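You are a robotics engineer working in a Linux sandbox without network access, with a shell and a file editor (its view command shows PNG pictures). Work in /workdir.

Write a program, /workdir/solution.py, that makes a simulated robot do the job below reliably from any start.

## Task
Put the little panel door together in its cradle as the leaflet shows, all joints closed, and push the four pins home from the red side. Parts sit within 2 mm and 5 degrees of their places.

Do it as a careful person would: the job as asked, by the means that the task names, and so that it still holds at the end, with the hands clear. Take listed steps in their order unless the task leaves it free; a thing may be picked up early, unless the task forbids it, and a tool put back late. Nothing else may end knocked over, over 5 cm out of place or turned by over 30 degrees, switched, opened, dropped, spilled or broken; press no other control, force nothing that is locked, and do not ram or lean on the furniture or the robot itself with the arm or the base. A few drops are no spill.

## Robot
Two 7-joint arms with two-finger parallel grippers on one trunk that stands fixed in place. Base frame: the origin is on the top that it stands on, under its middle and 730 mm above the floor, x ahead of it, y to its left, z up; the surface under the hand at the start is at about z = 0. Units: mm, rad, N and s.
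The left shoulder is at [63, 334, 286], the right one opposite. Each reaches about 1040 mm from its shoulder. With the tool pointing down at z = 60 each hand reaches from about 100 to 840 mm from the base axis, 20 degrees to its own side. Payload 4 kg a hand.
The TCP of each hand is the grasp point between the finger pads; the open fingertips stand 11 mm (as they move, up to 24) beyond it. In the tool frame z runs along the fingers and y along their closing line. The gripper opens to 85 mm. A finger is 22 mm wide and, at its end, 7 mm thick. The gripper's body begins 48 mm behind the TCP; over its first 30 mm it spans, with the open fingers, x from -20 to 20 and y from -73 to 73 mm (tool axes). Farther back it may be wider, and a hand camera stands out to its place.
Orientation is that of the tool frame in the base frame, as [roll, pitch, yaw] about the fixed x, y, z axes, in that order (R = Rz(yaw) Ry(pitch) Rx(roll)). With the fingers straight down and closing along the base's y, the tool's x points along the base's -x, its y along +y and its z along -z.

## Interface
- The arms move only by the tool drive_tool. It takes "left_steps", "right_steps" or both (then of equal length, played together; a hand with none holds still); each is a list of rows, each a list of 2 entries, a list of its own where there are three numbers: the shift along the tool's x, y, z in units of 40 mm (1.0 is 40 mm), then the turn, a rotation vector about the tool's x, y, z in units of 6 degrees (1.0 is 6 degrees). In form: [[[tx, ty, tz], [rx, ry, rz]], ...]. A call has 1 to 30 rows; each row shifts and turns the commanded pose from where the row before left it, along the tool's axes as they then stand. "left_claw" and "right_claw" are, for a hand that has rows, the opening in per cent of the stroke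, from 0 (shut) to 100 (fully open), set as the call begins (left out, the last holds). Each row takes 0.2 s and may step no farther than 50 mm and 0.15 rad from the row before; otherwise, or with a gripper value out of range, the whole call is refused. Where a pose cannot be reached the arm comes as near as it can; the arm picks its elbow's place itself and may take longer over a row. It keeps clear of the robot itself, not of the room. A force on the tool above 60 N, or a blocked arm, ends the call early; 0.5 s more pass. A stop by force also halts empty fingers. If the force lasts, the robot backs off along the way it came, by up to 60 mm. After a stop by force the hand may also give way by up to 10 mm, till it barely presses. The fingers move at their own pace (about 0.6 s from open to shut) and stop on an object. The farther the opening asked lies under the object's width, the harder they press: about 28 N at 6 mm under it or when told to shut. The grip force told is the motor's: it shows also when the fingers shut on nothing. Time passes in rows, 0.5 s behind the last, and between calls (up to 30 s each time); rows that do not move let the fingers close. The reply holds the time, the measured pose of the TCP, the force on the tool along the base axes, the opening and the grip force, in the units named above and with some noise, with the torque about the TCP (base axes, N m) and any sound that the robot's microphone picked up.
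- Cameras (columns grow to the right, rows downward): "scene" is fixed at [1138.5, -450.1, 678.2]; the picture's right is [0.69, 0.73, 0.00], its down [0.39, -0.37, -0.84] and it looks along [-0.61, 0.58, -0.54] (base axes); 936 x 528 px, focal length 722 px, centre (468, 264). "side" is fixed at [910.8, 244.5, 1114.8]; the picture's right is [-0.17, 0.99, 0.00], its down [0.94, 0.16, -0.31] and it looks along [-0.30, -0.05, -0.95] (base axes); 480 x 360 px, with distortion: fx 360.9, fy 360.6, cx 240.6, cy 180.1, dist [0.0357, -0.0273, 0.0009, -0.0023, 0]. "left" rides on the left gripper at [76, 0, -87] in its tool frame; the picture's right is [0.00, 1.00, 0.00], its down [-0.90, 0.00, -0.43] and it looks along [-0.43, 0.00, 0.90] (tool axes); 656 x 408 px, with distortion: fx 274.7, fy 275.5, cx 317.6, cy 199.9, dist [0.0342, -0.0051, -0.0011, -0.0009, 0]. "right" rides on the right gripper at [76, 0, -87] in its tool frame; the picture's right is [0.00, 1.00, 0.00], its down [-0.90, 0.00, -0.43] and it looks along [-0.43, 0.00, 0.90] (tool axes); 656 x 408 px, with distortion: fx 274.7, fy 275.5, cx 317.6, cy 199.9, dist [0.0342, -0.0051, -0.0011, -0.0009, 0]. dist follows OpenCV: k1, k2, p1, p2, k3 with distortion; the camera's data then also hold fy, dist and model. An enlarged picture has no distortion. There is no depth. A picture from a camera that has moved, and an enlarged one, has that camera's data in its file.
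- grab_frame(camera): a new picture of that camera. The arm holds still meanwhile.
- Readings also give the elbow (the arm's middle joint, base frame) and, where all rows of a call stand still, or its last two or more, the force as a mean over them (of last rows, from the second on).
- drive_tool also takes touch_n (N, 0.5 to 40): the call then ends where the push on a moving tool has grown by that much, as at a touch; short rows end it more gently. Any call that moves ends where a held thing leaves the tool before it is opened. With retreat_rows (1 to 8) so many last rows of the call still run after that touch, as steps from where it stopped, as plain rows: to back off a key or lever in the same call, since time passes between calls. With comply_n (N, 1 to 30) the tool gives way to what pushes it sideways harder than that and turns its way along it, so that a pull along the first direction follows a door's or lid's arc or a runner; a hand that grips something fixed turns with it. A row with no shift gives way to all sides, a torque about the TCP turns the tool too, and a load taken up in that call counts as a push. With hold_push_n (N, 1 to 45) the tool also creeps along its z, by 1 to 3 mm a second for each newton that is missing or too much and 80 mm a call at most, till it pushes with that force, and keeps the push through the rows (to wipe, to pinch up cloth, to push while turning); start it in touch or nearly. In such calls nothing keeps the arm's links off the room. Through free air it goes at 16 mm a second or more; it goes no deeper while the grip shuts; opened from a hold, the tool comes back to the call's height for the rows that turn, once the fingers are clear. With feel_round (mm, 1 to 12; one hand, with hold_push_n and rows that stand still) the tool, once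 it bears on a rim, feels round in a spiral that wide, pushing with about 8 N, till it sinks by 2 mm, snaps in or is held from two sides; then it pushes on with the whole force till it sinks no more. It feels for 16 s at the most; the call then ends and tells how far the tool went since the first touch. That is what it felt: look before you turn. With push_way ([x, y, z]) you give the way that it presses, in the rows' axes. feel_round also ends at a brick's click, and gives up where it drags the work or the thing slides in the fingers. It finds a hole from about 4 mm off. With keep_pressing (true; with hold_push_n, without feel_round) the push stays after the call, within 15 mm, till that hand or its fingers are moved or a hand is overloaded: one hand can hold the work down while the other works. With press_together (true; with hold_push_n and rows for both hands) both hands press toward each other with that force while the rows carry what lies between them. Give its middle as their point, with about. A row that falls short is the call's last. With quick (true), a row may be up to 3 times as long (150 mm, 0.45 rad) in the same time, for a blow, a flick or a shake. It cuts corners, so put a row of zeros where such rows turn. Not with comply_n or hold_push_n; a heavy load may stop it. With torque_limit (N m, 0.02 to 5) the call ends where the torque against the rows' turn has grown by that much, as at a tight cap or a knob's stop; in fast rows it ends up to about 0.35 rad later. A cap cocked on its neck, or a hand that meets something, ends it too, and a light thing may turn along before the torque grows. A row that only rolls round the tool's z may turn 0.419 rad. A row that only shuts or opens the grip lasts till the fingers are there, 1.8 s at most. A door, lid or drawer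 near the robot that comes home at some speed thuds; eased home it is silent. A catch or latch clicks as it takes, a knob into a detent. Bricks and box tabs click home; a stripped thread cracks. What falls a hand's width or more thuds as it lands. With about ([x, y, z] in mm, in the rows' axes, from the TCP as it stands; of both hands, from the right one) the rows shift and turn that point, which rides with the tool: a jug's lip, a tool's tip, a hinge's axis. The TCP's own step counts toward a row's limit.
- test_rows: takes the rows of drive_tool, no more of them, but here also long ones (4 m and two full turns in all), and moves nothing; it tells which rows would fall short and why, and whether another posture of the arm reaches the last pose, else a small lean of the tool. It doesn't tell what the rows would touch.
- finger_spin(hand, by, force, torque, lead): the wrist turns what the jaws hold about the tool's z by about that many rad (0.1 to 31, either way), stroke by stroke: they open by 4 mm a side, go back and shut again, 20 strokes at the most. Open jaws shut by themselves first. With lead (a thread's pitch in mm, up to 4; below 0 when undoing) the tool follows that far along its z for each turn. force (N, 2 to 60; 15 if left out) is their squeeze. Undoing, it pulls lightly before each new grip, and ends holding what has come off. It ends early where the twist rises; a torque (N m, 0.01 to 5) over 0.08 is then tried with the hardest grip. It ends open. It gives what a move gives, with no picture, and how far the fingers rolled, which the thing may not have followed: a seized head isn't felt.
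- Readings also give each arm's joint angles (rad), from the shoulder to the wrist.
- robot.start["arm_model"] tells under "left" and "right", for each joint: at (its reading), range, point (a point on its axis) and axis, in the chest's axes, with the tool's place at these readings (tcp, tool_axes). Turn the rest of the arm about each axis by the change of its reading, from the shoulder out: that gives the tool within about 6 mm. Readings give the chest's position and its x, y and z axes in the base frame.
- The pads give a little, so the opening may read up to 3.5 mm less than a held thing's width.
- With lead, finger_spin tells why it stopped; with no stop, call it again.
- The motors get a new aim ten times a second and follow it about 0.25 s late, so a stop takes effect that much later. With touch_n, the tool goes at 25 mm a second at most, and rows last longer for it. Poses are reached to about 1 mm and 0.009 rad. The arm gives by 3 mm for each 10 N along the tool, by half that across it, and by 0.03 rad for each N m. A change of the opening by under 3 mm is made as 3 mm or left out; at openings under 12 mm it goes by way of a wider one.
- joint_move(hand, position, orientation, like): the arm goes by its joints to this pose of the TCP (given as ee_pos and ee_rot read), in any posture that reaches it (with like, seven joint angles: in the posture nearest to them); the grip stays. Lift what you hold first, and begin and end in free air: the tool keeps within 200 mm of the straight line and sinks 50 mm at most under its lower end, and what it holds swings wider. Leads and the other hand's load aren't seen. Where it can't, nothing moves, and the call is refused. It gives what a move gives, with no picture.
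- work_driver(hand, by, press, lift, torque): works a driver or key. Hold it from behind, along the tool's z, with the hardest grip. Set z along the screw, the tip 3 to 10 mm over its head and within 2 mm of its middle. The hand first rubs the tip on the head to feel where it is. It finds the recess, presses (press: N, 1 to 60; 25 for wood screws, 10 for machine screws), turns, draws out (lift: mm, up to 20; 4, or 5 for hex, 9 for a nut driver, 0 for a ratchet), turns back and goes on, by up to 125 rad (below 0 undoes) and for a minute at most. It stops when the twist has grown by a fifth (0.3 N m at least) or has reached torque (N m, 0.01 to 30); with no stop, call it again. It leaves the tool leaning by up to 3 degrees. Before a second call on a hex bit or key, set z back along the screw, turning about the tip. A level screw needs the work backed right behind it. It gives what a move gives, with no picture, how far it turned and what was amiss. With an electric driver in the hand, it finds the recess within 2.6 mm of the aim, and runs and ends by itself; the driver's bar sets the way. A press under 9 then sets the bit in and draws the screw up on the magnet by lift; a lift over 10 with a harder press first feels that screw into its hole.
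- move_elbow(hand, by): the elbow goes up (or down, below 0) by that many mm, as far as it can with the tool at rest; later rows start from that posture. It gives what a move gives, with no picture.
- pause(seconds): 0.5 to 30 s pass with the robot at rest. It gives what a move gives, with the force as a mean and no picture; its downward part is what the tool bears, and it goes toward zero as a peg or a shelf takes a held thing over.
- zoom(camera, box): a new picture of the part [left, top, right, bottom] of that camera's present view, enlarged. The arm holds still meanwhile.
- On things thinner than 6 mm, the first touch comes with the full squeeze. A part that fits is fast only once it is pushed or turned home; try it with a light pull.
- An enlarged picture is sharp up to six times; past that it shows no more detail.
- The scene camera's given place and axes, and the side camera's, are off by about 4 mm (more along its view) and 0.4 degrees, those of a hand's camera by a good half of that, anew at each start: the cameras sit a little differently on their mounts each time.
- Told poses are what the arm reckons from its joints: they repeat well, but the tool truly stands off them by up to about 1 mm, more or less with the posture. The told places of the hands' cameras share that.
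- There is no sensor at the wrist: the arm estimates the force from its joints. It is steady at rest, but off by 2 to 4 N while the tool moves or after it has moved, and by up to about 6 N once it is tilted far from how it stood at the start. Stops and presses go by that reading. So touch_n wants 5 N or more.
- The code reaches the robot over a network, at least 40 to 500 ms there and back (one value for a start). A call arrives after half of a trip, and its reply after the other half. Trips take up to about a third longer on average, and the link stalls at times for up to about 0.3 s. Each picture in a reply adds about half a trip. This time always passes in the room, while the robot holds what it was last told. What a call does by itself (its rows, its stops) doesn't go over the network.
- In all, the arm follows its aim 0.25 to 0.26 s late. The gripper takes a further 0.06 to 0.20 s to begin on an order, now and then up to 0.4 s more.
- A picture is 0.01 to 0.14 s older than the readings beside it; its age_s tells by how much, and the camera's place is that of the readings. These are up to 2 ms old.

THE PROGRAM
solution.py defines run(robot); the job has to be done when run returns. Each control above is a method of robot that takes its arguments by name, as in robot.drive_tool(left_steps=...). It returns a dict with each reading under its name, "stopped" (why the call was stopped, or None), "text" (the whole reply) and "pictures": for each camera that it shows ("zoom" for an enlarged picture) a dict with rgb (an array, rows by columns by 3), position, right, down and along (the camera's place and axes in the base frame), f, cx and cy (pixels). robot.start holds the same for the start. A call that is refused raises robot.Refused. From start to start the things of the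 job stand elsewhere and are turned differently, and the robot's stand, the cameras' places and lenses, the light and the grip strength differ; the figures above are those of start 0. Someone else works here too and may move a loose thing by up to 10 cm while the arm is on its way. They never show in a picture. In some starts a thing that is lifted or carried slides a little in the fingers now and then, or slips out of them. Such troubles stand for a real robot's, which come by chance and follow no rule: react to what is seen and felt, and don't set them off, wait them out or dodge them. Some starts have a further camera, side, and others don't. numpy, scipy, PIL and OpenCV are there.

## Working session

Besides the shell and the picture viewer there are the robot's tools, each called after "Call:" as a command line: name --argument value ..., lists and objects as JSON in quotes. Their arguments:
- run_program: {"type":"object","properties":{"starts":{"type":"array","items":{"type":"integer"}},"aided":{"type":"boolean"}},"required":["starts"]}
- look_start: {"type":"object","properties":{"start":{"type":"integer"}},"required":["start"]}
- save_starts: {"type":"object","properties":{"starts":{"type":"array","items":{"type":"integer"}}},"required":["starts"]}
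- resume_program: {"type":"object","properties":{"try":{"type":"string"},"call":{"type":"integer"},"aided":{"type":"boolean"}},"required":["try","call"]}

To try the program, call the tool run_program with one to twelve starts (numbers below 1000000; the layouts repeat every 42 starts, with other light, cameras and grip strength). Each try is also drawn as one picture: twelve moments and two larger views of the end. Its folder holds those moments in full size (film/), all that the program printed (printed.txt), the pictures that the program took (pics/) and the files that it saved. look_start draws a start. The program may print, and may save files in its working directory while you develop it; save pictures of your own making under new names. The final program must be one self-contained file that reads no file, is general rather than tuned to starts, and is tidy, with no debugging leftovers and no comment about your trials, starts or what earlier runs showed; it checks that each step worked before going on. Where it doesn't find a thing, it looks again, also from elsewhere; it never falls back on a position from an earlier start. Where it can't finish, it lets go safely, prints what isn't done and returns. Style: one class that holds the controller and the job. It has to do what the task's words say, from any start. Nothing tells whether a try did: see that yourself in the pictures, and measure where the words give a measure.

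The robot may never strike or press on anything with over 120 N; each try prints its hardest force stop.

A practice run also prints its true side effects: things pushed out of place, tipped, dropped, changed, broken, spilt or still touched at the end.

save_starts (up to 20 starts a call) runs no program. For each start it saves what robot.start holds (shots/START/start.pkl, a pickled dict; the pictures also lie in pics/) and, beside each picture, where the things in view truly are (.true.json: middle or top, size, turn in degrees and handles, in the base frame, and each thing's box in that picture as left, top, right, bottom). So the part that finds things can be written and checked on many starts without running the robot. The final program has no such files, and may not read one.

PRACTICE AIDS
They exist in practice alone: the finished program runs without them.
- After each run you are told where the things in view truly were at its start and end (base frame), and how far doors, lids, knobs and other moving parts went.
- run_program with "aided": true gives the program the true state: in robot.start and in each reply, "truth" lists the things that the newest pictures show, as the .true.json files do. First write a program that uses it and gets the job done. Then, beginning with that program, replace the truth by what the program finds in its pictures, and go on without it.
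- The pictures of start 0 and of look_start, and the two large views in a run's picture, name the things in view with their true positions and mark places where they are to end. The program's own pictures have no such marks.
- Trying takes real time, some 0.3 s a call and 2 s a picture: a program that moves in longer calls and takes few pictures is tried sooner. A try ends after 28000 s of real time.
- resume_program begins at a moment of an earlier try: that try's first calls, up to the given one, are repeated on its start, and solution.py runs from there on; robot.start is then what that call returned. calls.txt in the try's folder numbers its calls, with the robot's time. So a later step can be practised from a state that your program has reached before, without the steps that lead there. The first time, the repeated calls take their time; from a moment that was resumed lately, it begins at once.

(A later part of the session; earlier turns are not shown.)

```bash
cd /workdir && cat dev/f_survey.py dev/g_plan.py
```

```text
    def looks_round(self, hand, centre, radius, distance, lean, headings):
        """Pictures of a place from these compass headings, each leaning that many degrees off the vertical."""
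        ways = [turn(h * DEG * Z) @ (np.sin(lean * DEG), 0, np.cos(lean * DEG)) for h in headings]
        return [view for view in (self.look(hand, centre, radius, distance, way) for way in ways) if view]

    def screens(self, *leave_out):
        return boxes_of([t for t in self.things if not among(t, leave_out)])

    def nearer_hand(self, point):
        return min(HANDS, key=lambda hand: np.linalg.norm(point - self.arms[hand].shoulder))

    def use(self, hand):
        """Gets the other hand out of this one's way."""
        self.park(other_hand(hand))

    # ------------------------------------------------------------ the survey

    def find_landmarks(self):
        """Finds the cradle, the two boards and the leaflet in wide pictures."""
        rounds = [("left", (560, 480), (540, 180), (380, 250)), ("right", (520, -110), (290, -170)),
                  ("left", (700, 300), (450, 650), (450, 0)), ("right", (450, 60), (600, -300), (200, -350))]
        found, views = {}, {hand: [] for hand in HANDS}
        for number, (hand, *spots) in enumerate(rounds):
            self.use(hand)
            views[hand] += [v for v in (self.look(hand, np.r_[spot, 0], 900, 500) for spot in spots) if v]
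            for kind in LANDMARK_EDGES:
                if kind not in found and (kind != "stile board" or number and "rail board" in found):
                    best = find_standing(kind, views[hand], list(found.values()))
                    log(kind, hand, vars(best).get("share"), best.score)
                    if best.score > 4 and best.share > 0.45:
                        found[kind] = best
            if len(found) == len(LANDMARK_EDGES):
                return found
        raise Stuck("cannot find the " + " or the ".join(set(LANDMARK_EDGES) - set(found)))

    def align_camera(self, hand, mark):
        """Finds how the camera truly sits on the hand, from pictures of a landmark at three rolls of the wrist."""
        poses = pose(pointing_down(np.arange(12) * 30 * DEG), mark.T[:3, 3] + 270 * Z)
        rolls, views = postures(self.arms[hand], poses, 0)[0][:, 6], []
        for roll in np.array([2.3, 0.2, -1.9]) * np.sign(self.joints(hand)[6]):
            if self.travel_to_any(hand, poses, 3 * np.abs(rolls - roll)):
                views.append(self.shoot(hand, mark.T[:3, 3] + 30 * Z, 170))
        if len(views) < 3:
            views += self.looks_round(hand, mark.T[:3, 3] + 30 * Z, 170, 330, 25, (90, 180, 270))
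        options = [thing(mark.kind, mark.T @ pose(turn(angle * Z))) for angle in (0, np.pi)]
        for option in options:
            option.fix = calibrate(option, views, self.screens(mark))
            for view in views:
                view.T = view.told @ option.fix
            option.share = edge_support([option], views, self.screens(mark))[0]
        best = max(options, key=lambda option: option.share)
        log("calibrated", hand, [o.share for o in options], best.fix[:3, 3])
        mark.T, self.mount_fix[hand] = best.T, best.fix
        for view in views:
            view.T = view.told @ best.fix
        return views

    def inspect(self, hand, part, views):
        """Looks at a stile or rail till it is clear what it is and where its groove lies; tells whether that is news."""
        grooved, plain = part.T[:3, 2 if part.kind == "stile" else 0], part.T[:3, 1]
        side = unit((grooved if abs(grooved[2]) < 0.75 else plain) * (1, 1, 0))
        side *= np.sign(side @ (self.arms[hand].shoulder - part.T[:3, 3]))
        ways = [sign * side + slant * np.cross(Z, side) + rise * Z
                for rise, slant in ((1.1, 0.3), (1.4, -0.8), (1.4, 0.9)) for sign in (1, -1)]
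        views = list(views) if part.kind == "stile" else []
        while True:
            best, lead = identify(part, views, self.screens(part))
            log("identify", best.kind, best.T[:3, 3], best.T[:3, 2], lead, len(views))
            if lead > 1.2 and len(views) > 1 or not ways:
                break
            view = self.look(hand, part.T[:3, 3], part.shape.radius + 20, 230, ways.pop(0))
            if view:
                views.append(view)
                fit([part], views, self.screens(part), loose(part, 1.5, 1.5))
        return lead > 0.3 and revise(part, best)

    def missing(self):
        """How many of each family of parts are still to be found."""
        lack = Counter(family(place.kind) for step in self.steps for place in step)
        return lack - Counter(family(t.kind) for t in self.things)

    def forget(self, part):
        self.things = [t for t in self.things if t is not part]

    def update(self, hand, views, centre, families):
        """Forgets the loose parts that the views show to be gone, and finds missing ones of these families."""
        for part in [part for part in self.loose_parts() if np.linalg.norm(part.T[:3, 3] - centre) < 220]:
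            seen, screens = thing(part.kind, part.T), self.screens(part)
            if refit([seen], views, screens, [loose(part, 2, 2)]) < 0.3 and edge_support([part], views, screens)[1] > 40:
                log("gone", part.kind, part.T[:3, 3])
                self.forget(part)
                families = [*families, family(part.kind)]
        before = len(self.things)
        for name in ("panel", "stile", "rail", "pin"):
            if name == "panel" and name in families and self.missing()[name]:
                self.things += find_panels(self.boards[1], views, self.things)
            lack = self.missing()[name] * (name in families)
            if lack and name == "pin":
                self.things += find_pins(lack, views, self.things, centre)
            elif lack:
                self.things += find_wooden("end rail" if name == "rail" else name, lack, views, self.things, centre, 450)
        self.unknown_height = LYING
        for part in self.things[before:]:
            log("found", part.kind, part.T[:3, 3], part.share, part.amount, part.colour)
            if family(part.kind) in ("stile", "rail"):
                self.inspect(hand, part, views)

    def search(self, near, families, most=20, views=None):
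        """Looks for missing parts round near and then further afield; tells whether any turned up."""
        start, end = (board.T[:3, 3] for board in self.boards)
        side = 190 * unit(np.cross(Z, end - start))
        spots = [start + along * (end - start) + across * side
                 for along, across in product(np.linspace(-0.25, 1.25, 6), (-1, 0, 1))]
        near, lack = near * (1, 1, 0), self.missing().total()
        spots = sorted((s for s in spots if np.linalg.norm(s - near) > 90), key=lambda s: np.linalg.norm(s - near))
        views = views or {hand: [] for hand in HANDS}
        for spot in [near, *spots][:most]:
            if not set(families) & set(self.missing()):
                break
            hand, self.unknown_height = self.nearer_hand(spot), UPRIGHT
            log("search", hand, spot, self.missing())
            self.use(hand)
            if self.opening(hand) < 80:
                self.set_opening(hand, 85)
            more = self.looks_round(hand, spot + 15 * Z, 190, 340, 25, range(30, 360, 72 if spot is near else 120))
            views[hand] = (views[hand] + more)[-9:]
            keep("search", (views[hand], [(t.kind, t.T) for t in self.things], spot))
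            self.update(hand, views[hand], spot, families)
        return self.missing().total() < lack

    def fence_in(self, leaflet):
        """Keeps the arms off the wall behind the leaflet, and off whatever lies beyond the two boards."""
        start, end = (board.T[:3, 3] for board in self.boards)
        along, back = unit(end - start), leaflet.T[:3, 1]
        axes = np.array([back, np.cross(Z, along), *(board.T[:3, k] for board in self.boards for k in (0, 1))])
        back = unit(np.round(0.7 * axes @ back) @ axes * (1, 1, 0))
        self.walls = np.array([wall(leaflet.T[:3, 3], back, 310), wall(start, -along, 400, TALLEST),
                               wall(end, along, 400, TALLEST)])

    def survey(self):
        """Finds everything that the job needs."""
        for hand in HANDS:
            self.move(hand, shifted(self.tool(hand), max(0, 340 - self.tool(hand)[2, 3]) * Z))
        marks = self.find_landmarks()
        self.things, self.cradle = list(marks.values()), marks["cradle"]
        self.boards = marks["stile board"], marks["rail board"]
        self.fence_in(marks["leaflet"])
        for hand, mark, board, families in (("right", self.boards[0], self.boards[0], ("stile", "pin")),
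                                            ("left", self.cradle, self.boards[1], ("panel", "rail"))):
            self.unknown_height = UPRIGHT
            self.use(hand)
            self.align_camera(hand, mark)
            views = self.looks_round(hand, board.T[:3, 3] + 15 * Z, 265, 410, 23, range(0, 360, 60))
            fit([board], views, self.screens(board), freedom(*STANDING))
            refit([marks["leaflet"]], views, self.screens(marks["leaflet"]), [freedom(*STANDING)])
            keep("board", (views, [(t.kind, t.T) for t in self.things]))
            self.update(hand, views, board.T[:3, 3], families)
            self.search(board.T[:3, 3], families, 5, {hand: views, other_hand(hand): []})

    def find_door(self, hand):
        """Finds the cradle anew, with all that stands in it."""
        door, middle = [self.cradle, *self.placed_parts()], self.cradle.T[:3, 3]
        self.move(hand, shifted(self.tool(hand), 90 * Z))
        self.unknown_height = TALLEST
        views = self.looks_round(hand, middle, 330, 520, 18, (0, 120, 240)) + [self.overview(middle, 330)]
        self.unknown_height = LYING
        found = find_standing("cradle", views, [t for t in self.things if not among(t, door)])
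        log("door found", vars(found).get("T"), found.score, vars(found).get("share"))
        if found.score < 4:
            raise Stuck("cannot find the cradle again")
        nudge(door, step_to(self.cradle.T, found.T))

    # ------------------------------------------------------------ planning

    def placed_parts(self):
        return [place.part for step in self.steps for place in step if place.part]

    def loose_parts(self):
        return [t for t in self.things if t.kind in GRASPS and not among(t, self.placed_parts())]

    def stop_at(self, place):
        """A place in the door as the end of a leg: the bottom stile's goes by the cradle, the others by that stile."""
        first = self.steps[0][0]
        door = self.cradle.T if place is first or not first.part else first.part.T @ inverse(first.T)
        return stop_on(door @ place.T, door[:3, :3] @ place.out * (place.depth + HOVER), place=place)

    def blockers(self, place):
        """The loose parts that lie in the place or in the way into it."""
        stop, held = self.stop_at(place), [hold.part for hold in self.held.values() if hold]
        way = placed(shifted(stop.T, np.linspace(0, 0.7, 3)[:, None] * stop.out), SHAPES[place.kind].boxes)
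        return [part for part in self.loose_parts() if not among(part, held) and clearance(way, boxes_of([part])).min() < -1.5]

    def access(self, hand, part, stop, other=None, crowd=NO_BOXES):
        """For each grasp, the best tool pose to take the part at this stop or to leave it there, and its cost.

        The part comes or goes along the vector stop.out; the open hand comes or goes along its own axis.
        Given the access at the leg's other end, only the grasps that are best there are weighed.
        """
        table = other.table if other else GRASPS[part.kind]
        costs = other.total if other else table.cost
        wanted = np.argsort(costs)[:min(150 if other and not stop.place else len(costs), np.isfinite(costs).sum())]
        fixed = np.concatenate([self.obstacles(hand, part), crowd])
        poses = (stop.T @ np.array(part.shape.same))[None] @ table.G[wanted, None]
        wrist = poses[..., :3, 3] - self.arms[hand].hand * poses[..., :3, 2]
        possible = (wrist[..., 2] > 50) & (poses[..., 2, 2] < (0.6 if stop.aloft else 0.1))
        possible &= np.linalg.norm(wrist - self.arms[hand].shoulder, axis=-1) < self.arms[hand].upper + self.arms[hand].fore
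        cost, posture = np.full(poses.shape[:2], np.inf), np.zeros(poses.shape[:2] + (7,))
        for width in np.unique(table.width[wanted]):
            i, j = np.nonzero(possible & (table.width[wanted] == width)[:, None])
            shut, wide = hand_boxes(width), hand_boxes(width + 7)
            room = np.full(len(i), 12.0)
            for boxes, back, share, slack in ((wide[[0, 6]], 0, 0, 0), (wide, 0, 0, 0), (shut, 0, 0, 0), (wide, 30, 0, 1),
                                              (wide, 65, 0, 2), (wide, BACK, 0, 12), (shut, 0, 0.3, 0),
                                              (shut, 0, 0.65, 1), (shut, 0, 1, 2)):
                if len(i):
                    tool = shifted(poses[i, j] @ pose(p=-back * Z), share * stop.out)
                    room = np.minimum(room, clearance(placed(tool, boxes), fixed, 12 + slack) - slack)
                    i, j, room = (a[room > self.least_room] for a in (i, j, room))
            if len(i):
                at, drawn_back = poses[i, j], pose(p=-BACK * (table is not PRESSES) * Z)
                posture[i, j], cost[i, j] = self.reach(hand, np.stack([at, at @ drawn_back, shifted(at, stop.out)], 1), fixed)
                cost[i, j] += 4 * np.exp((0.8 - room) / 1.5) + 0.1 * (12 - room) + self.blindness(hand, stop, at)
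                for tool in self.failed[hand]:
                    cost[i, j] += 4 * (np.linalg.norm(apply(at, [0 * Z, -60 * Z, 60 * X]) - apply(tool, [0 * Z, -60 * Z, 60 * X]),
                                                      axis=-1).max(-1) < 25)
        best = (np.arange(len(wanted)), cost.argmin(1))
        found = Record(hand=hand, stop=stop, table=table, cost=np.full(len(costs), np.inf), tool=np.zeros((len(costs), 4, 4)),
                       q=np.zeros((len(costs), 7)))
        found.cost[wanted], found.tool[wanted], found.q[wanted] = cost[best], poses[best], posture[best]
        found.total = table.cost + found.cost
        return found

    def blindness(self, hand, stop, tools):
        """The cost of tool poses from which the camera cannot see the part's leading end go in."""
        if not stop.place:
            return 0.0
        if stop.place.kind in ("stile", "panel"):
            return 1.5 * (1 + tools[:, 2, 2])
        tip = apply(stop.T, (0, 0, -PIN_END if stop.place.kind == "pin" else -RAIL_END))
        p = apply(inverse(tools @ self.mount[hand]), [tip, tip - 30 * unit(stop.out)])
        off = np.abs(np.arctan2(p[..., 1], p[..., 2]) + 5 * DEG) / DEG
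        return np.clip((off[:, 0] - 22) / 10, 0, 3) + np.clip((off[:, 1] - 32) / 4, 0, 6)

    @np.errstate(invalid="ignore")
    def leg(self, part, take, put):
        """The best grasp for one hand's move of the part from one stop to the next."""
        k = (take.total + put.cost).argmin()
        ends = [Record(**vars(end.stop), tool=end.tool[k], q=end.q[k]) for end in (take, put)]
        return Record(part=part, hand=take.hand, cost=take.total[k] + put.cost[k], take=ends[0], put=ends[1],
                      width=take.table.width[k], terms=(take.total[k] - take.cost[k], take.cost[k], put.cost[k]))

    def stop_of(self, part):
        """Where the part lies, with the way along which it lifts clear of what is round it."""
        if part.out is not None:
            return stop_on(part.T, part.out)
        fixed = self.screens(part)
        upright = max((s * part.T[:3, k] for k in range(3) for s in (1, -1)), key=lambda axis: axis[2])
        ways = [upright if part.kind == "panel" else Z] + [unit(Z + lean * turn(k * np.pi / 4 * Z) @ X)
                                                           for lean in (0.3, 0.8) for k in range(8)]
        here, rise = clearance(boxes_of([part]), fixed), np.arange(4, 200, 6.0)
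        options = []
        for way in ways:
            gaps = clearance(placed(shifted(part.T, rise[:, None] * way), part.shape.boxes), fixed)
            end = next(iter(np.nonzero((gaps > 15) & (rise > 50))[0]), len(rise) - 1)
            options.append((max(min(here, 0) - gaps[:end + 1].min() - 1, 0), rise[end] * way))
        snag, out = min(options, key=lambda option: option[0])
        return stop_on(part.T, out, snag=snag)

    def takes(self, part):
        """Each hand's access to the part where it lies."""
        stop = self.stop_of(part)
        return [self.access(hand, part, stop) for hand in HANDS]

    def rests(self, part, tipped=False, others=0):
        """For each way to lay the part on a board or its rack, the roomiest stop, or so many other free ones."""
        form, length, rng = part.shape, X if part.kind == "stile" else Z, np.random.default_rng(0)
        for at in PANEL_STANDS if part.kind == "panel" and not (tipped or others) else ():
            T = self.boards[1].T @ pose(p=at) @ PANEL_IN_STAND
            if clearance(placed(T, form.boxes), self.screens(part, self.boards[1])) > 0:
                yield stop_on(T, 60 * Z)
        levels = (0,) if part.kind == "pin" or tipped else (0, 1)
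        for board, level, (up, tip), yaw in product(self.boards, levels, RESTS_ON[part.kind], np.arange(12) * 30 * DEG):
            R, under = turn(yaw * Z) @ frame(up, length).T, board.shape.boxes[level]
            slack = under[3, :2] - 12 - 15 * tipped - 0.45 * form.radius * np.abs(R @ length)[:2]
            if slack.min() < 0 or bool(tip) != tipped:
                continue
            spots = list(product(*(np.linspace(-s, s, 1 + int(s / 10)) for s in slack), [under[3, 2]]))
            poses = board.T @ pose(R, under[:3, 3] + spots - (form.corners @ R[2]).min() * Z)
            around = np.concatenate([self.screens(part, board), boxes_of([board])[level + 1:]])
            room = clearance(placed(poses, form.boxes), around, 60)
            free = np.nonzero(room > 10)[0]
            best = free[np.argsort(0.04 * np.linalg.norm(poses[free, :3, 3], axis=1) - room[free])]
            edge = pose(p=(-18 * np.sign(tip), -9, 0))
            for i in rng.permutation(best[1:])[:others] if others else best[:1]:
                yield stop_on(poses[i] @ edge @ pose(turn(tip * DEG * Z)) @ inverse(edge), 55 * Z, after=poses[i])

    def meetings(self, part):
        """Stops in the air where one hand can pass a stile to the other."""
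        for ahead, yaw, roll in product((480, 600), np.arange(6) * 30 * DEG, np.arange(8) * 45 * DEG):
            if part.kind == "stile":
                yield stop_on(pose(turn(yaw * Z) @ turn(roll * X), (ahead, 0, 370)), Z, aloft=True)

    def detours(self, part, takes, puts, stops):
        """Plans in two legs by way of one of the stops."""
        for stop in stops:
            lying = stop_on(stop.after, stop.out, aloft=stop.aloft)
            seconds = [self.leg(part, self.access(put.hand, part, lying, put), put) for put in puts]
            for second, take in product(sorted(seconds, key=lambda leg: leg.cost)[:2], takes):
                if np.isfinite(second.cost) and not (stop.aloft and take.hand == second.hand):
                    crowd = NO_BOXES
                    if stop.aloft:
                        crowd = grown(np.concatenate([
                            placed(second.take.tool @ pose(p=-np.arange(0, BACK + 1, 50)[:, None] * Z),
                                   hand_boxes(second.width + 45)).reshape(-1, 4, 4),
                            link_boxes(self.arms[second.hand], second.take.q)]), 15)
                    yield [self.leg(part, take, self.access(take.hand, part, stop, take, crowd)), second]

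    def present_hold(self, hand):
        """The access to a part that the hand holds already."""
        hold, free = self.held[hand], np.zeros(1)
        return Record(hand=hand, stop=stop_on(hold.part.T, Z), cost=free, total=free,
                      tool=self.tool(hand)[None], q=self.joints(hand)[None],
                      table=Record(G=inverse(hold.in_tool)[None], width=np.array([hold.width]), cost=free))

    def plan(self, places):
        """The cheapest legs that bring a part to one of the places, or None."""
        def cost(legs):
            return sum(leg.cost + 2 for leg in legs) + 3 * legs[0].take.snag

        def stops_for(part):
            return [self.stop_at(place) for place in places
                    if place.kind == part.kind and all(other is part for other in self.blockers(place))]

        for self.least_room in ROOMS:
            takes = [(self.held[hand].part, [self.present_hold(hand)]) for hand in HANDS if self.held[hand]]
            takes = takes or [(part, self.takes(part)) for part in self.loose_parts() if stops_for(part)]
            plans = [[self.leg(part, take, self.access(take.hand, part, stop, take))] for part, options in takes
                     for take, stop in product(options, stops_for(part))]
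            for limit, ways, *more in ((11, self.rests), (30, self.meetings), (22, self.rests, True),
                                       (30, self.rests, False, 4), (30, self.rests, True, 4)):
                for part, options in takes:
                    options = [take for take in options if np.isfinite(take.cost).any()]
                    if options and min(map(cost, plans), default=np.inf) > limit:
                        puts = [self.access(hand, part, stop) for hand, stop in product(HANDS, stops_for(part))]
                        plans += self.detours(part, options, puts, ways(part, *more))
            if np.isfinite(min(map(cost, plans), default=np.inf)):
                return min(plans, key=cost)
        return None

    def plan_aside(self, part, takes):
        """The cheapest leg that lays the part on a board, as a list of one, or None."""
        legs = [self.leg(part, take, self.access(take.hand, part, stop, take))
                for take, stop in product(takes, self.rests(part))]
        return sorted((leg for leg in legs if np.isfinite(leg.cost)), key=lambda leg: leg.cost)[:1]
```

```bash
cd /workdir && sed -n 1,330p dev/h_job.py
```

```text
    # ------------------------------------------------------------ measuring a part

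    def overview(self, centre, radius):
        """A view from the scene camera, enlarged round the ball that is given."""
        robot = [placed(self.tool(hand), hand_boxes(self.opening(hand))) for hand in HANDS]
        robot += [link_boxes(self.arms[hand], self.joints(hand)) for hand in HANDS]
        picture = self.zoom("scene", camera_pose(self.lens["scene"]), centre, radius)
        return view_of(picture, self.mount_fix["scene"], np.concatenate(robot))

    def register(self, view, parts):
        """Corrects the scene camera's pose by these parts in its view; tells whether they show well enough."""
        seen, screens = [thing(part.kind, part.T) for part in parts], self.screens(*parts)
        for shift, angle in ((2, 0.15),) if self.registered else ((9, 0.4), (3, 0.4)):
            fit(seen, [view], screens, freedom(shift, angle))
        share, amount = edge_support(seen, [view], screens)
        log("  scene", step_to(parts[0].T, seen[0].T), share, amount)
        view.T = parts[0].T @ inverse(seen[0].T) @ view.T
        if share < 0.55 or amount < 60:
            return False
        self.mount_fix["scene"], self.registered = inverse(view.told) @ view.T, True
        return True

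    def sight(self, hand, part, place, freedoms):
        """Measures the door, and a part at or near its place in it; returns the views, or None if the door is not there."""
        door = [self.cradle, *self.placed_parts()]
        middle, radius, screens = part.T[:3, 3], part.shape.radius + 45, self.screens(*door)
        own = self.shoot(hand, middle, radius)
        far = self.overview((middle + self.stop_at(place).T[:3, 3]) / 2, radius + 50)
        blind = self.registered and edge_support(door, [own], screens)[1] < 40
        views = [own, far] if blind else [own]
        dbg = self.cradle.T
        share = refit(door, views, screens, [freedom((s, s, 0.7), (0.1, 0.1, s / 5)) for s in (1.5, 7)], 0.6)
        log("  door", step_to(dbg, self.cradle.T), edge_support(door, views, screens), blind)
        if share < DOUBTFUL:
            picture("own", own, self.things)
            return None
        if not blind and self.register(far, door):
            views.append(far)
        if door[1:]:
            fit(door[1:], views, self.screens(*door[1:]),
                freedom((0.4, 0.3, 0.15), (0.4, 0.05, 0.1), self.cradle.T[:3, :3]), search=False)
        dbg = part.T
        keep("sight", (views, part.kind, part.T, [(t.kind, t.T) for t in self.things if t is not part], self.tool(hand), freedoms))
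        part.share = refit([part], views, self.screens(part), freedoms, 0.8)
        if part.kind == "pin" and colour_support(part, views, self.screens(part)) < -0.35:
            part.share = 0.0
        log("  part", step_to(dbg, part.T), [edge_support([part], [v], self.screens(part)) for v in views])
        picture("own", own, self.things), picture("far", far, self.things)
        if self.held[hand]:
            self.held[hand].in_tool = inverse(self.tool(hand)) @ part.T
        return views

    def depth_in(self, hand, place):
        """How deep the held pin is in its hole, allowing for how far the door has leant or slid away before it."""
        stop, door = self.stop_at(place), self.placed_parts()
        seen, at = [thing(part.kind, part.T) for part in door], stop.T[:3, 3]
        views = [self.shoot(hand, at, 75)] + [self.overview(at, 120)] * self.registered
        keep("depth", (views, [(t.kind, t.T) for t in door], self.screens(*door), at, self.cradle.T))
        share = refit(seen, views, self.screens(*door), [freedom((0.4, slide, 0.5), (lean, 0.05, lean / 4), self.cradle.T[:3, :3])
                                                         for slide, lean in ((0.5, 0.3), (1.5, 2.2), (5, 2.2))], 1)
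        off = self.held[hand].part.T[:3, 3] - apply(seen[0].T @ inverse(door[0].T), at)
        log("  depth", place.depth - off @ unit(stop.out), "nominal", place.depth - (self.held[hand].part.T[:3, 3] - at) @ unit(stop.out), share, truths(self)[:80])
        return place.depth - off @ unit(stop.out) if share > DOUBTFUL else 0.0

    def slides(self, hand, *sizes):
        """Freedoms of a part between the hand's pads, each by so many mm and degrees."""
        return [freedom((size, 0.4, size), (0.4, size, 0.4), self.tool(hand)[:3, :3]) for size in sizes]

    def nearest_as(self, part, T):
        """The pose that stands for T by the part's symmetry and is nearest to the part's own."""
        if part.kind == "pin":
            return pose(turn(np.cross(part.T[:3, 2], T[:3, 2])) @ part.T[:3, :3], T[:3, 3])
        return min((T @ same for same in part.shape.same), key=lambda option: apart(option, part.T)[1])

    def offsets(self, part, place):
        """How far the part's ends stand proud of their places, and how far they lie aside of its way in."""
        stop = self.stop_at(place)
        size = np.abs(part.shape.corners).max(0)
        ends = np.array([-1, 1])[:, None] * size * (size == size.max())
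        off = apply(part.T, ends) - apply(self.nearest_as(part, stop.T), ends)
        proud = off @ unit(stop.out)
        return proud, np.linalg.norm(off - proud[:, None] * unit(stop.out), axis=1)

    def misfit(self, part, place, short=0.0):
        """How far the part's ends lie, at the most, from where they belong that far short of its place."""
        proud, aside = self.offsets(part, place)
        return max(np.abs(proud - short).max(), 0.5 * (aside.max() - 1.5))

    # ------------------------------------------------------------ taking and leaving

    def settle(self, hand, T):
        """Takes out what the joints' friction has left of a move to T."""
        for _ in range(3):
            distance, angle = apart(self.tool(hand), T)
            if distance > 0.35 or angle > 0.003:
                self.move(hand, between(self.tool(hand), T, 0.8 if distance < 1.5 else 1), 10)

    def advance(self, hand, T, pace, force):
        """Goes toward T at pace mm a row till the push has grown by force, and eases off; returns the distance left."""
        distance, angle = apart(self.tool(hand), T)
        rows = int(np.ceil(max(distance / pace, angle / 0.05, 1)))
        finished = self.drive(hand, between(self.tool(hand), T, np.arange(1, rows + 1) / rows), touch_n=force)
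        left = apart(self.tool(hand), T)[0]
        log("    advance", finished, left, self.force(hand), self.opening(hand))
        if finished and left > 2:
            self.drive(hand, between(T, self.tool(hand), [0.3, 0.6, 0.9]), start=T)
        return left

    def roomy_opening(self, hand, part, T, width):
        """The widest opening at which the hand can come to T or leave it."""
        fixed, way = self.obstacles(hand, part), T @ pose(p=-np.arange(0, 70, 15)[:, None] * Z)
        openings = width + np.arange(7, 24, 2)
        gaps = np.array([clearance(placed(way, hand_boxes(opening)), fixed).min() for opening in openings])
        return openings[gaps >= min(gaps[0] - 0.3, 3)].max()

    def holding(self, hand):
        """Whether the part is still between the fingers."""
        return bool(self.held[hand]) and self.opening(hand) > 0.4 * self.held[hand].width

    def gripping(self, hand):
        """Whether the part is held by the faces that were meant."""
        return bool(self.held[hand]) and abs(self.opening(hand) - self.held[hand].width) < 3.5

    def release(self, hand):
        """Opens the hand and draws it back along its axis."""
        hold, self.held[hand] = self.held[hand], None
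        self.set_opening(hand, self.roomy_opening(hand, hold.part, self.tool(hand), max(hold.width, self.opening(hand))))
        self.move(hand, self.tool(hand) @ pose(p=-BACK * Z), 20)

    def look_again(self, hand, part, enough):
        """Measures the part from the open hand behind it; tells whether it still lies about where it did."""
        views, screens = [self.shoot(hand, part.T[:3, 3], part.shape.radius + 25)], self.screens(part)
        dbg = part.T
        keep("hover", (views, part.kind, part.T, screens))
        angle = min(1 / DEG / part.shape.radius, 3)
        share = refit([part], views, screens, [freedom((s, s, 0.7), (angle, angle, s * angle)) for s in (2, 5)], 0.65)
        log("hover", part.kind, step_to(dbg, part.T), share, edge_support([part], views, screens)[1], colour_support(part, views, screens))
        picture("hover", views[0], self.things)
        if share > (0.35 if self.doubted else enough):
            return True
        self.doubted = True
        self.forget(part)
        return False

    def take(self, leg):
        """Grasps the part and lifts it clear; tells whether it is in the hand."""
        hand, part, giver = leg.hand, leg.part, other_hand(leg.hand)
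        if not leg.take.aloft:
            self.use(hand)
        if not self.travel(hand, leg.take.tool @ pose(p=-BACK * Z), leg.take.q):
            return False
        self.set_opening(hand, leg.width + 45)
        grasp = inverse(self.nearest_as(part, leg.take.T)) @ leg.take.tool
        if not self.look_again(hand, part, 0.58):
            return False
        self.set_opening(hand, self.roomy_opening(hand, part, part.T @ grasp, leg.width))
        self.advance(hand, part.T @ grasp @ pose(p=-45 * Z), 5, 12)
        if not self.look_again(hand, part, 0.42):
            self.move(hand, part.T @ grasp @ pose(p=-BACK * Z), 20)
            return False
        seen, T = part.T, part.T @ grasp
        self.settle(hand, T @ pose(p=-45 * Z))
        if self.advance(hand, T, 4, 10) < 4:
            self.set_opening(hand, 0)
        log("closed", step_to(T, self.tool(hand)), self.opening(hand), self.force(hand))
        in_tool = inverse(self.tool(hand)) @ seen
        in_tool[1, 3] = (inverse(T) @ seen)[1, 3]
        self.held[hand] = Record(part=part, in_tool=in_tool, width=leg.width)
        if not self.gripping(hand):
            self.release(hand)
            return False
        if leg.take.aloft:
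            self.release(giver)
            self.park(giver)
        part.out, self.doubted = None, False
        self.move(hand, shifted(self.tool(hand), leg.take.out), 12)
        return self.gripping(hand)

    def tool_for(self, hand, T):
        """The tool's pose that holds its part at T."""
        return self.nearest_as(self.held[hand].part, T) @ inverse(self.held[hand].in_tool)

    def set_down(self, leg):
        """Lays the part on a board, feeling for it."""
        hand, part = leg.hand, leg.part
        refit([part], [self.shoot(hand, part.T[:3, 3], part.shape.radius + 25)], self.screens(part), self.slides(hand, 3, 10))
        self.held[hand].in_tool = inverse(self.tool(hand)) @ part.T
        T = self.tool_for(hand, leg.put.T)
        self.move(hand, shifted(T, leg.put.out - 15 * Z))
        if self.advance(hand, shifted(T, 6 * Z), 4, 8) < 3:
            self.advance(hand, shifted(T, -4 * Z), 1, 6)
        if not self.holding(hand):
            return False
        self.release(hand)
        part.T = shifted(leg.put.after @ inverse(leg.put.T) @ self.nearest_as(part, leg.put.T),
                         (part.T - leg.put.T)[:3, 3] * (1, 1, 0))
        return True

    def put_down(self, hand):
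        """Frees the hand: lays its part on a board, or failing that lowers it onto what is under it."""
        for leg in self.plan_aside(self.held[hand].part, [self.present_hold(hand)]) if self.holding(hand) else ():
            if self.travel(hand, shifted(leg.put.tool, leg.put.out), leg.put.q) and self.set_down(leg):
                return
        if self.holding(hand):
            self.advance(hand, shifted(self.tool(hand), -self.tool(hand)[2, 3] * Z), 5, 6)
        self.release(hand)

    def easiest(self, runs, tolls, fixed, opening, least):
        """Of runs of tool poses, the easiest that leaves the hand that much room: its hand, number, posture and cost."""
        free = np.nonzero(clearance(placed(runs, hand_boxes(opening)), fixed, 5).min(1) > least)[0]
        options = [Record(hand=hand, number=i, q=q, cost=cost + tolls[i]) for hand in HANDS if len(free)
                   for i, q, cost in zip(free, *self.reach(hand, runs[free], fixed))]
        return min(options, key=lambda option: option.cost, default=Record(number=0, cost=np.inf))

    def ways_to_drag(self, part):
        """Spots on the part's top with level shifts and turns about them, first those that make it easiest to pick up.

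        A panel is turned by the fingers; another part only swivels where it would brush against something.
        """
        fixed, start, body, rated = self.screens(part), part.T, part.shape.boxes[-(part.kind == "panel")], []
        size, shares, panel = body[3, :3], np.linspace(0, 1, 7)[:, None], part.kind == "panel"
        for offset, length, k in product((0,) if panel else (0, 0.4, -0.4, 0.8, -0.8), (45, 90), range(12)):
            spot = apply(start, body[:3, 3] + offset * size * (size == size.max()))
            spot, way = spot + Z * (size / np.maximum(np.abs(start[2, :3]), 0.01)).min(), length * turn(k * 30 * DEG * Z) @ X
            for angle in (0, 20, -20, 40, -40):
                path = pose(turn(shares * angle * DEG * Z), spot + shares * way) @ shifted(start, -spot)
                gaps = clearance(placed(shifted(path, 3 * Z), part.shape.boxes), fixed)
                if gaps.min() > min(gaps[0], 0) - 1 - abs(angle) / 5 and gaps[-1] > min(gaps[0], 0) - 1:
                    part.T = path[-1]
                    ease = self.plan_scoop(part).cost if panel else min(
                        take.total[take.tool[:, 2, 2] < -0.62].min(initial=np.inf) for take in self.takes(part))
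                    rated.append((min(ease, 30 + np.linalg.norm(part.T[:3, 3]) / 20) + length / 60 + abs(angle) / 10
                                  + 2 * abs(offset) + self.off_table(part.T[:3, 3]) / 10, spot, way, angle * DEG * panel))
                    if not panel:
                        break
        part.T = start
        return [entry[1:] for entry in sorted(rated, key=lambda entry: entry[0])]

    def drag(self, part):
        """Draws a part that cannot be picked up to a better place, under the tips of the fingers."""
        leans = np.array([(0, 0, 0)] + [lean * DEG * turn(k * 30 * DEG * Z) @ X for lean in (20, 38) for k in range(12)])
        turns, opening = (turn(leans)[:, None] @ pointing_down(np.arange(12) * 30 * DEG)).reshape(-1, 3, 3), 0.0
        if part.kind == "panel":
            along, opening = part.T[:3, 2], 60.0
            turns = np.array([frame(turn(lean * DEG * along) @ (along[2] * along - Z), sign * along)
                              for lean, sign in product((0, 20, -20, 38, -38), (1, -1))])
        shares = np.linspace(0, 1, 16)[:, None]
        for spot, way, angle in self.ways_to_drag(part):
            moves = pose(turn(1.5 * angle * shares * Z), spot + 1.15 * shares * way) @ pose(p=-spot)
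            runs = moves @ pose(turns, spot - fingertip(opening) * turns[:, :, 2])[:, None]
            runs = np.concatenate([shifted(runs[:, :1], 60 * Z), runs, shifted(runs[:, -1:], 60 * Z)], 1)
            best = self.easiest(runs[:, [0, 1, 4, 7, 10, 13, 16, 17]], 10 * turns[:, 2, 2], self.obstacles("left", part), opening, 3)
            log("DRAG", part.kind, spot, way, angle / DEG, best.cost)
            if np.isfinite(best.cost):
                hand, (start, *run, _) = best.hand, runs[best.number]
                self.use(hand)
                self.set_opening(hand, opening)
                if self.travel(hand, start, best.q):
                    self.advance(hand, shifted(run[0], -12 * Z), 3, 6)
                    spy(self, "drag", spot)
                    self.drive(hand, run, start=run[0], hold_push_n=8, push_way=list(-run[0][2, :3]))
                    log("  dragged", self.reading["stopped"], self.tool(hand)[:3, 3] - run[0][:3, 3], self.force(hand))
                    spy(self, "drag", spot)
                    self.move(hand, shifted(self.tool(hand), 60 * Z), 15)
                    part.T = shifted(part.T, way)
                    return

    def backstops(self, panel, end):
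        """Paths along which a level panel can be pushed by this end till its other end lies flat against a side face."""
        ahead, shares = end[:3, 2], np.linspace(0, 1, 8)[:, None]
        corners = apply(end, [(side * 45.6, 0, PANEL_LENGTH) for side in (-1, 1)])
        for B, k, sign in product(boxes_of([self.cradle, *self.boards]), (0, 1), (1, -1)):
            inward = sign * B[:3, k]
            if end[2, 1] < 0.997 or ahead @ inward < np.cos(30 * DEG) or abs(end[2, 3] - B[2, 3]) > B[3, 2] - 1:
                continue
            corner = corners[(corners @ inward).argmax()]
            length = ((B[:3, 3] - corner) @ inward - B[3, k]) / (ahead @ inward)
            angle, pivot = np.arcsin(np.cross(ahead, inward)[2]), corner + length * ahead
            path = np.r_[shifted(end, shares * length * ahead), pose(turn(shares * angle * Z), pivot) @ shifted(end, -corner)]
            touch = apply(path[-1], [(x, 0, PANEL_LENGTH) for x in (-12, 12)] + [(0, 0, PANEL_LENGTH)])
            touch[2] += (pivot - touch[2]) * (abs(angle) > 5 * DEG)
            if (-4 < length < 130 and np.abs((touch - B[:3, 3]) @ B[:3, 1 - k]).max() < B[3, 1 - k]
                    and clearance(placed(shifted(path @ inverse(end) @ panel.T, 3 * Z), panel.shape.boxes),
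                                  self.screens(panel)).min() > -4):
                yield path, abs(length) / 50 + 8 * abs(angle)

    def plan_scoop(self, panel):
        """The best way to tip a flat panel up: with a finger well under a raised end, or against a backstop."""
        ways, tolls, fixed = [], [], self.obstacles("left", panel)
        for end in (end for end in panel.T @ PANEL_ENDS if end[2, 1] > 0):
            options = [(np.repeat([end], 16, 0), slope, 7.0, 8 * slope) for slope in (25 * DEG, 38 * DEG)]
            options += [(path, 68 * DEG, 2.0, 4 + toll) for path, toll in self.backstops(panel, end)]
            for (path, slope, bite, toll), aside, roll in product(options, (0, 10, -10), (0, np.pi)):
                ways.append((path @ pose(p=aside * X), slope, roll, bite))
                tolls.append(toll + abs(aside) / 5)
        runs = np.array([scooping(*way)[[0, 0, 1, 4, 8, 12, 16, 20, 26, 32, 38, -1]] for way in ways])
        runs[:, 0] = runs[:, 0] @ pose(p=-BACK * Z)
        best = self.easiest(runs, np.array(tolls), fixed, SCOOP_OPENING, -1.0)
        best.way = ways[best.number]
        return best

    def scoop(self, panel, plan):
        """Picks up a panel that lies too flat for a grasp; tells whether it is in the hand."""
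        hand, (path, slope, roll, bite), before = plan.hand, plan.way, panel.T
        log("SCOOP", hand, plan.cost, path[0, :3, 3], path[0, :3, 2], path[-1, :3, 3], path[-1, :3, 2], slope / DEG, bite)
        self.use(hand)
        self.set_opening(hand, SCOOP_OPENING)
        start = scooping(*plan.way)[0]
        if not (self.travel(hand, start @ pose(p=-BACK * Z), plan.q) and self.look_again(hand, panel, 0.45)):
            return False
        short = (panel.T @ inverse(before) @ path[0] - path[0])[:3, 3] @ path[0, :3, 2]
        start = shifted(start, min(short, 0) * path[0, :3, 2])
        self.move(hand, start @ pose(p=-10 * Z), 15)
        bite += 4.5 - self.advance(hand, start @ pose(p=6 * Z), 1, 5)
        tools = scooping(path, slope, roll, bite)
        log("  bite", bite, short, self.force(hand))
        spy(self, "scoop", panel.T[:3, 3], 110)
        self.drive(hand, tools[:25], touch_n=20)
        log("  third", self.reading["stopped"], self.force(hand))
        spy(self, "scoop", panel.T[:3, 3], 110)
        self.drive(hand, tools[25:], touch_n=20)
        spy(self, "scoop", panel.T[:3, 3], 110)
        self.set_opening(hand, 0)
        in_tool = pose(p=((inverse(start) @ panel.T)[0, 3], 0, 42))
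        self.held[hand] = Record(part=panel, in_tool=in_tool, width=13.8)
        log("  scooped", self.opening(hand), self.reading["stopped"], in_tool[:3, 3])
        if not self.gripping(hand):
            self.release(hand)
            return False
```

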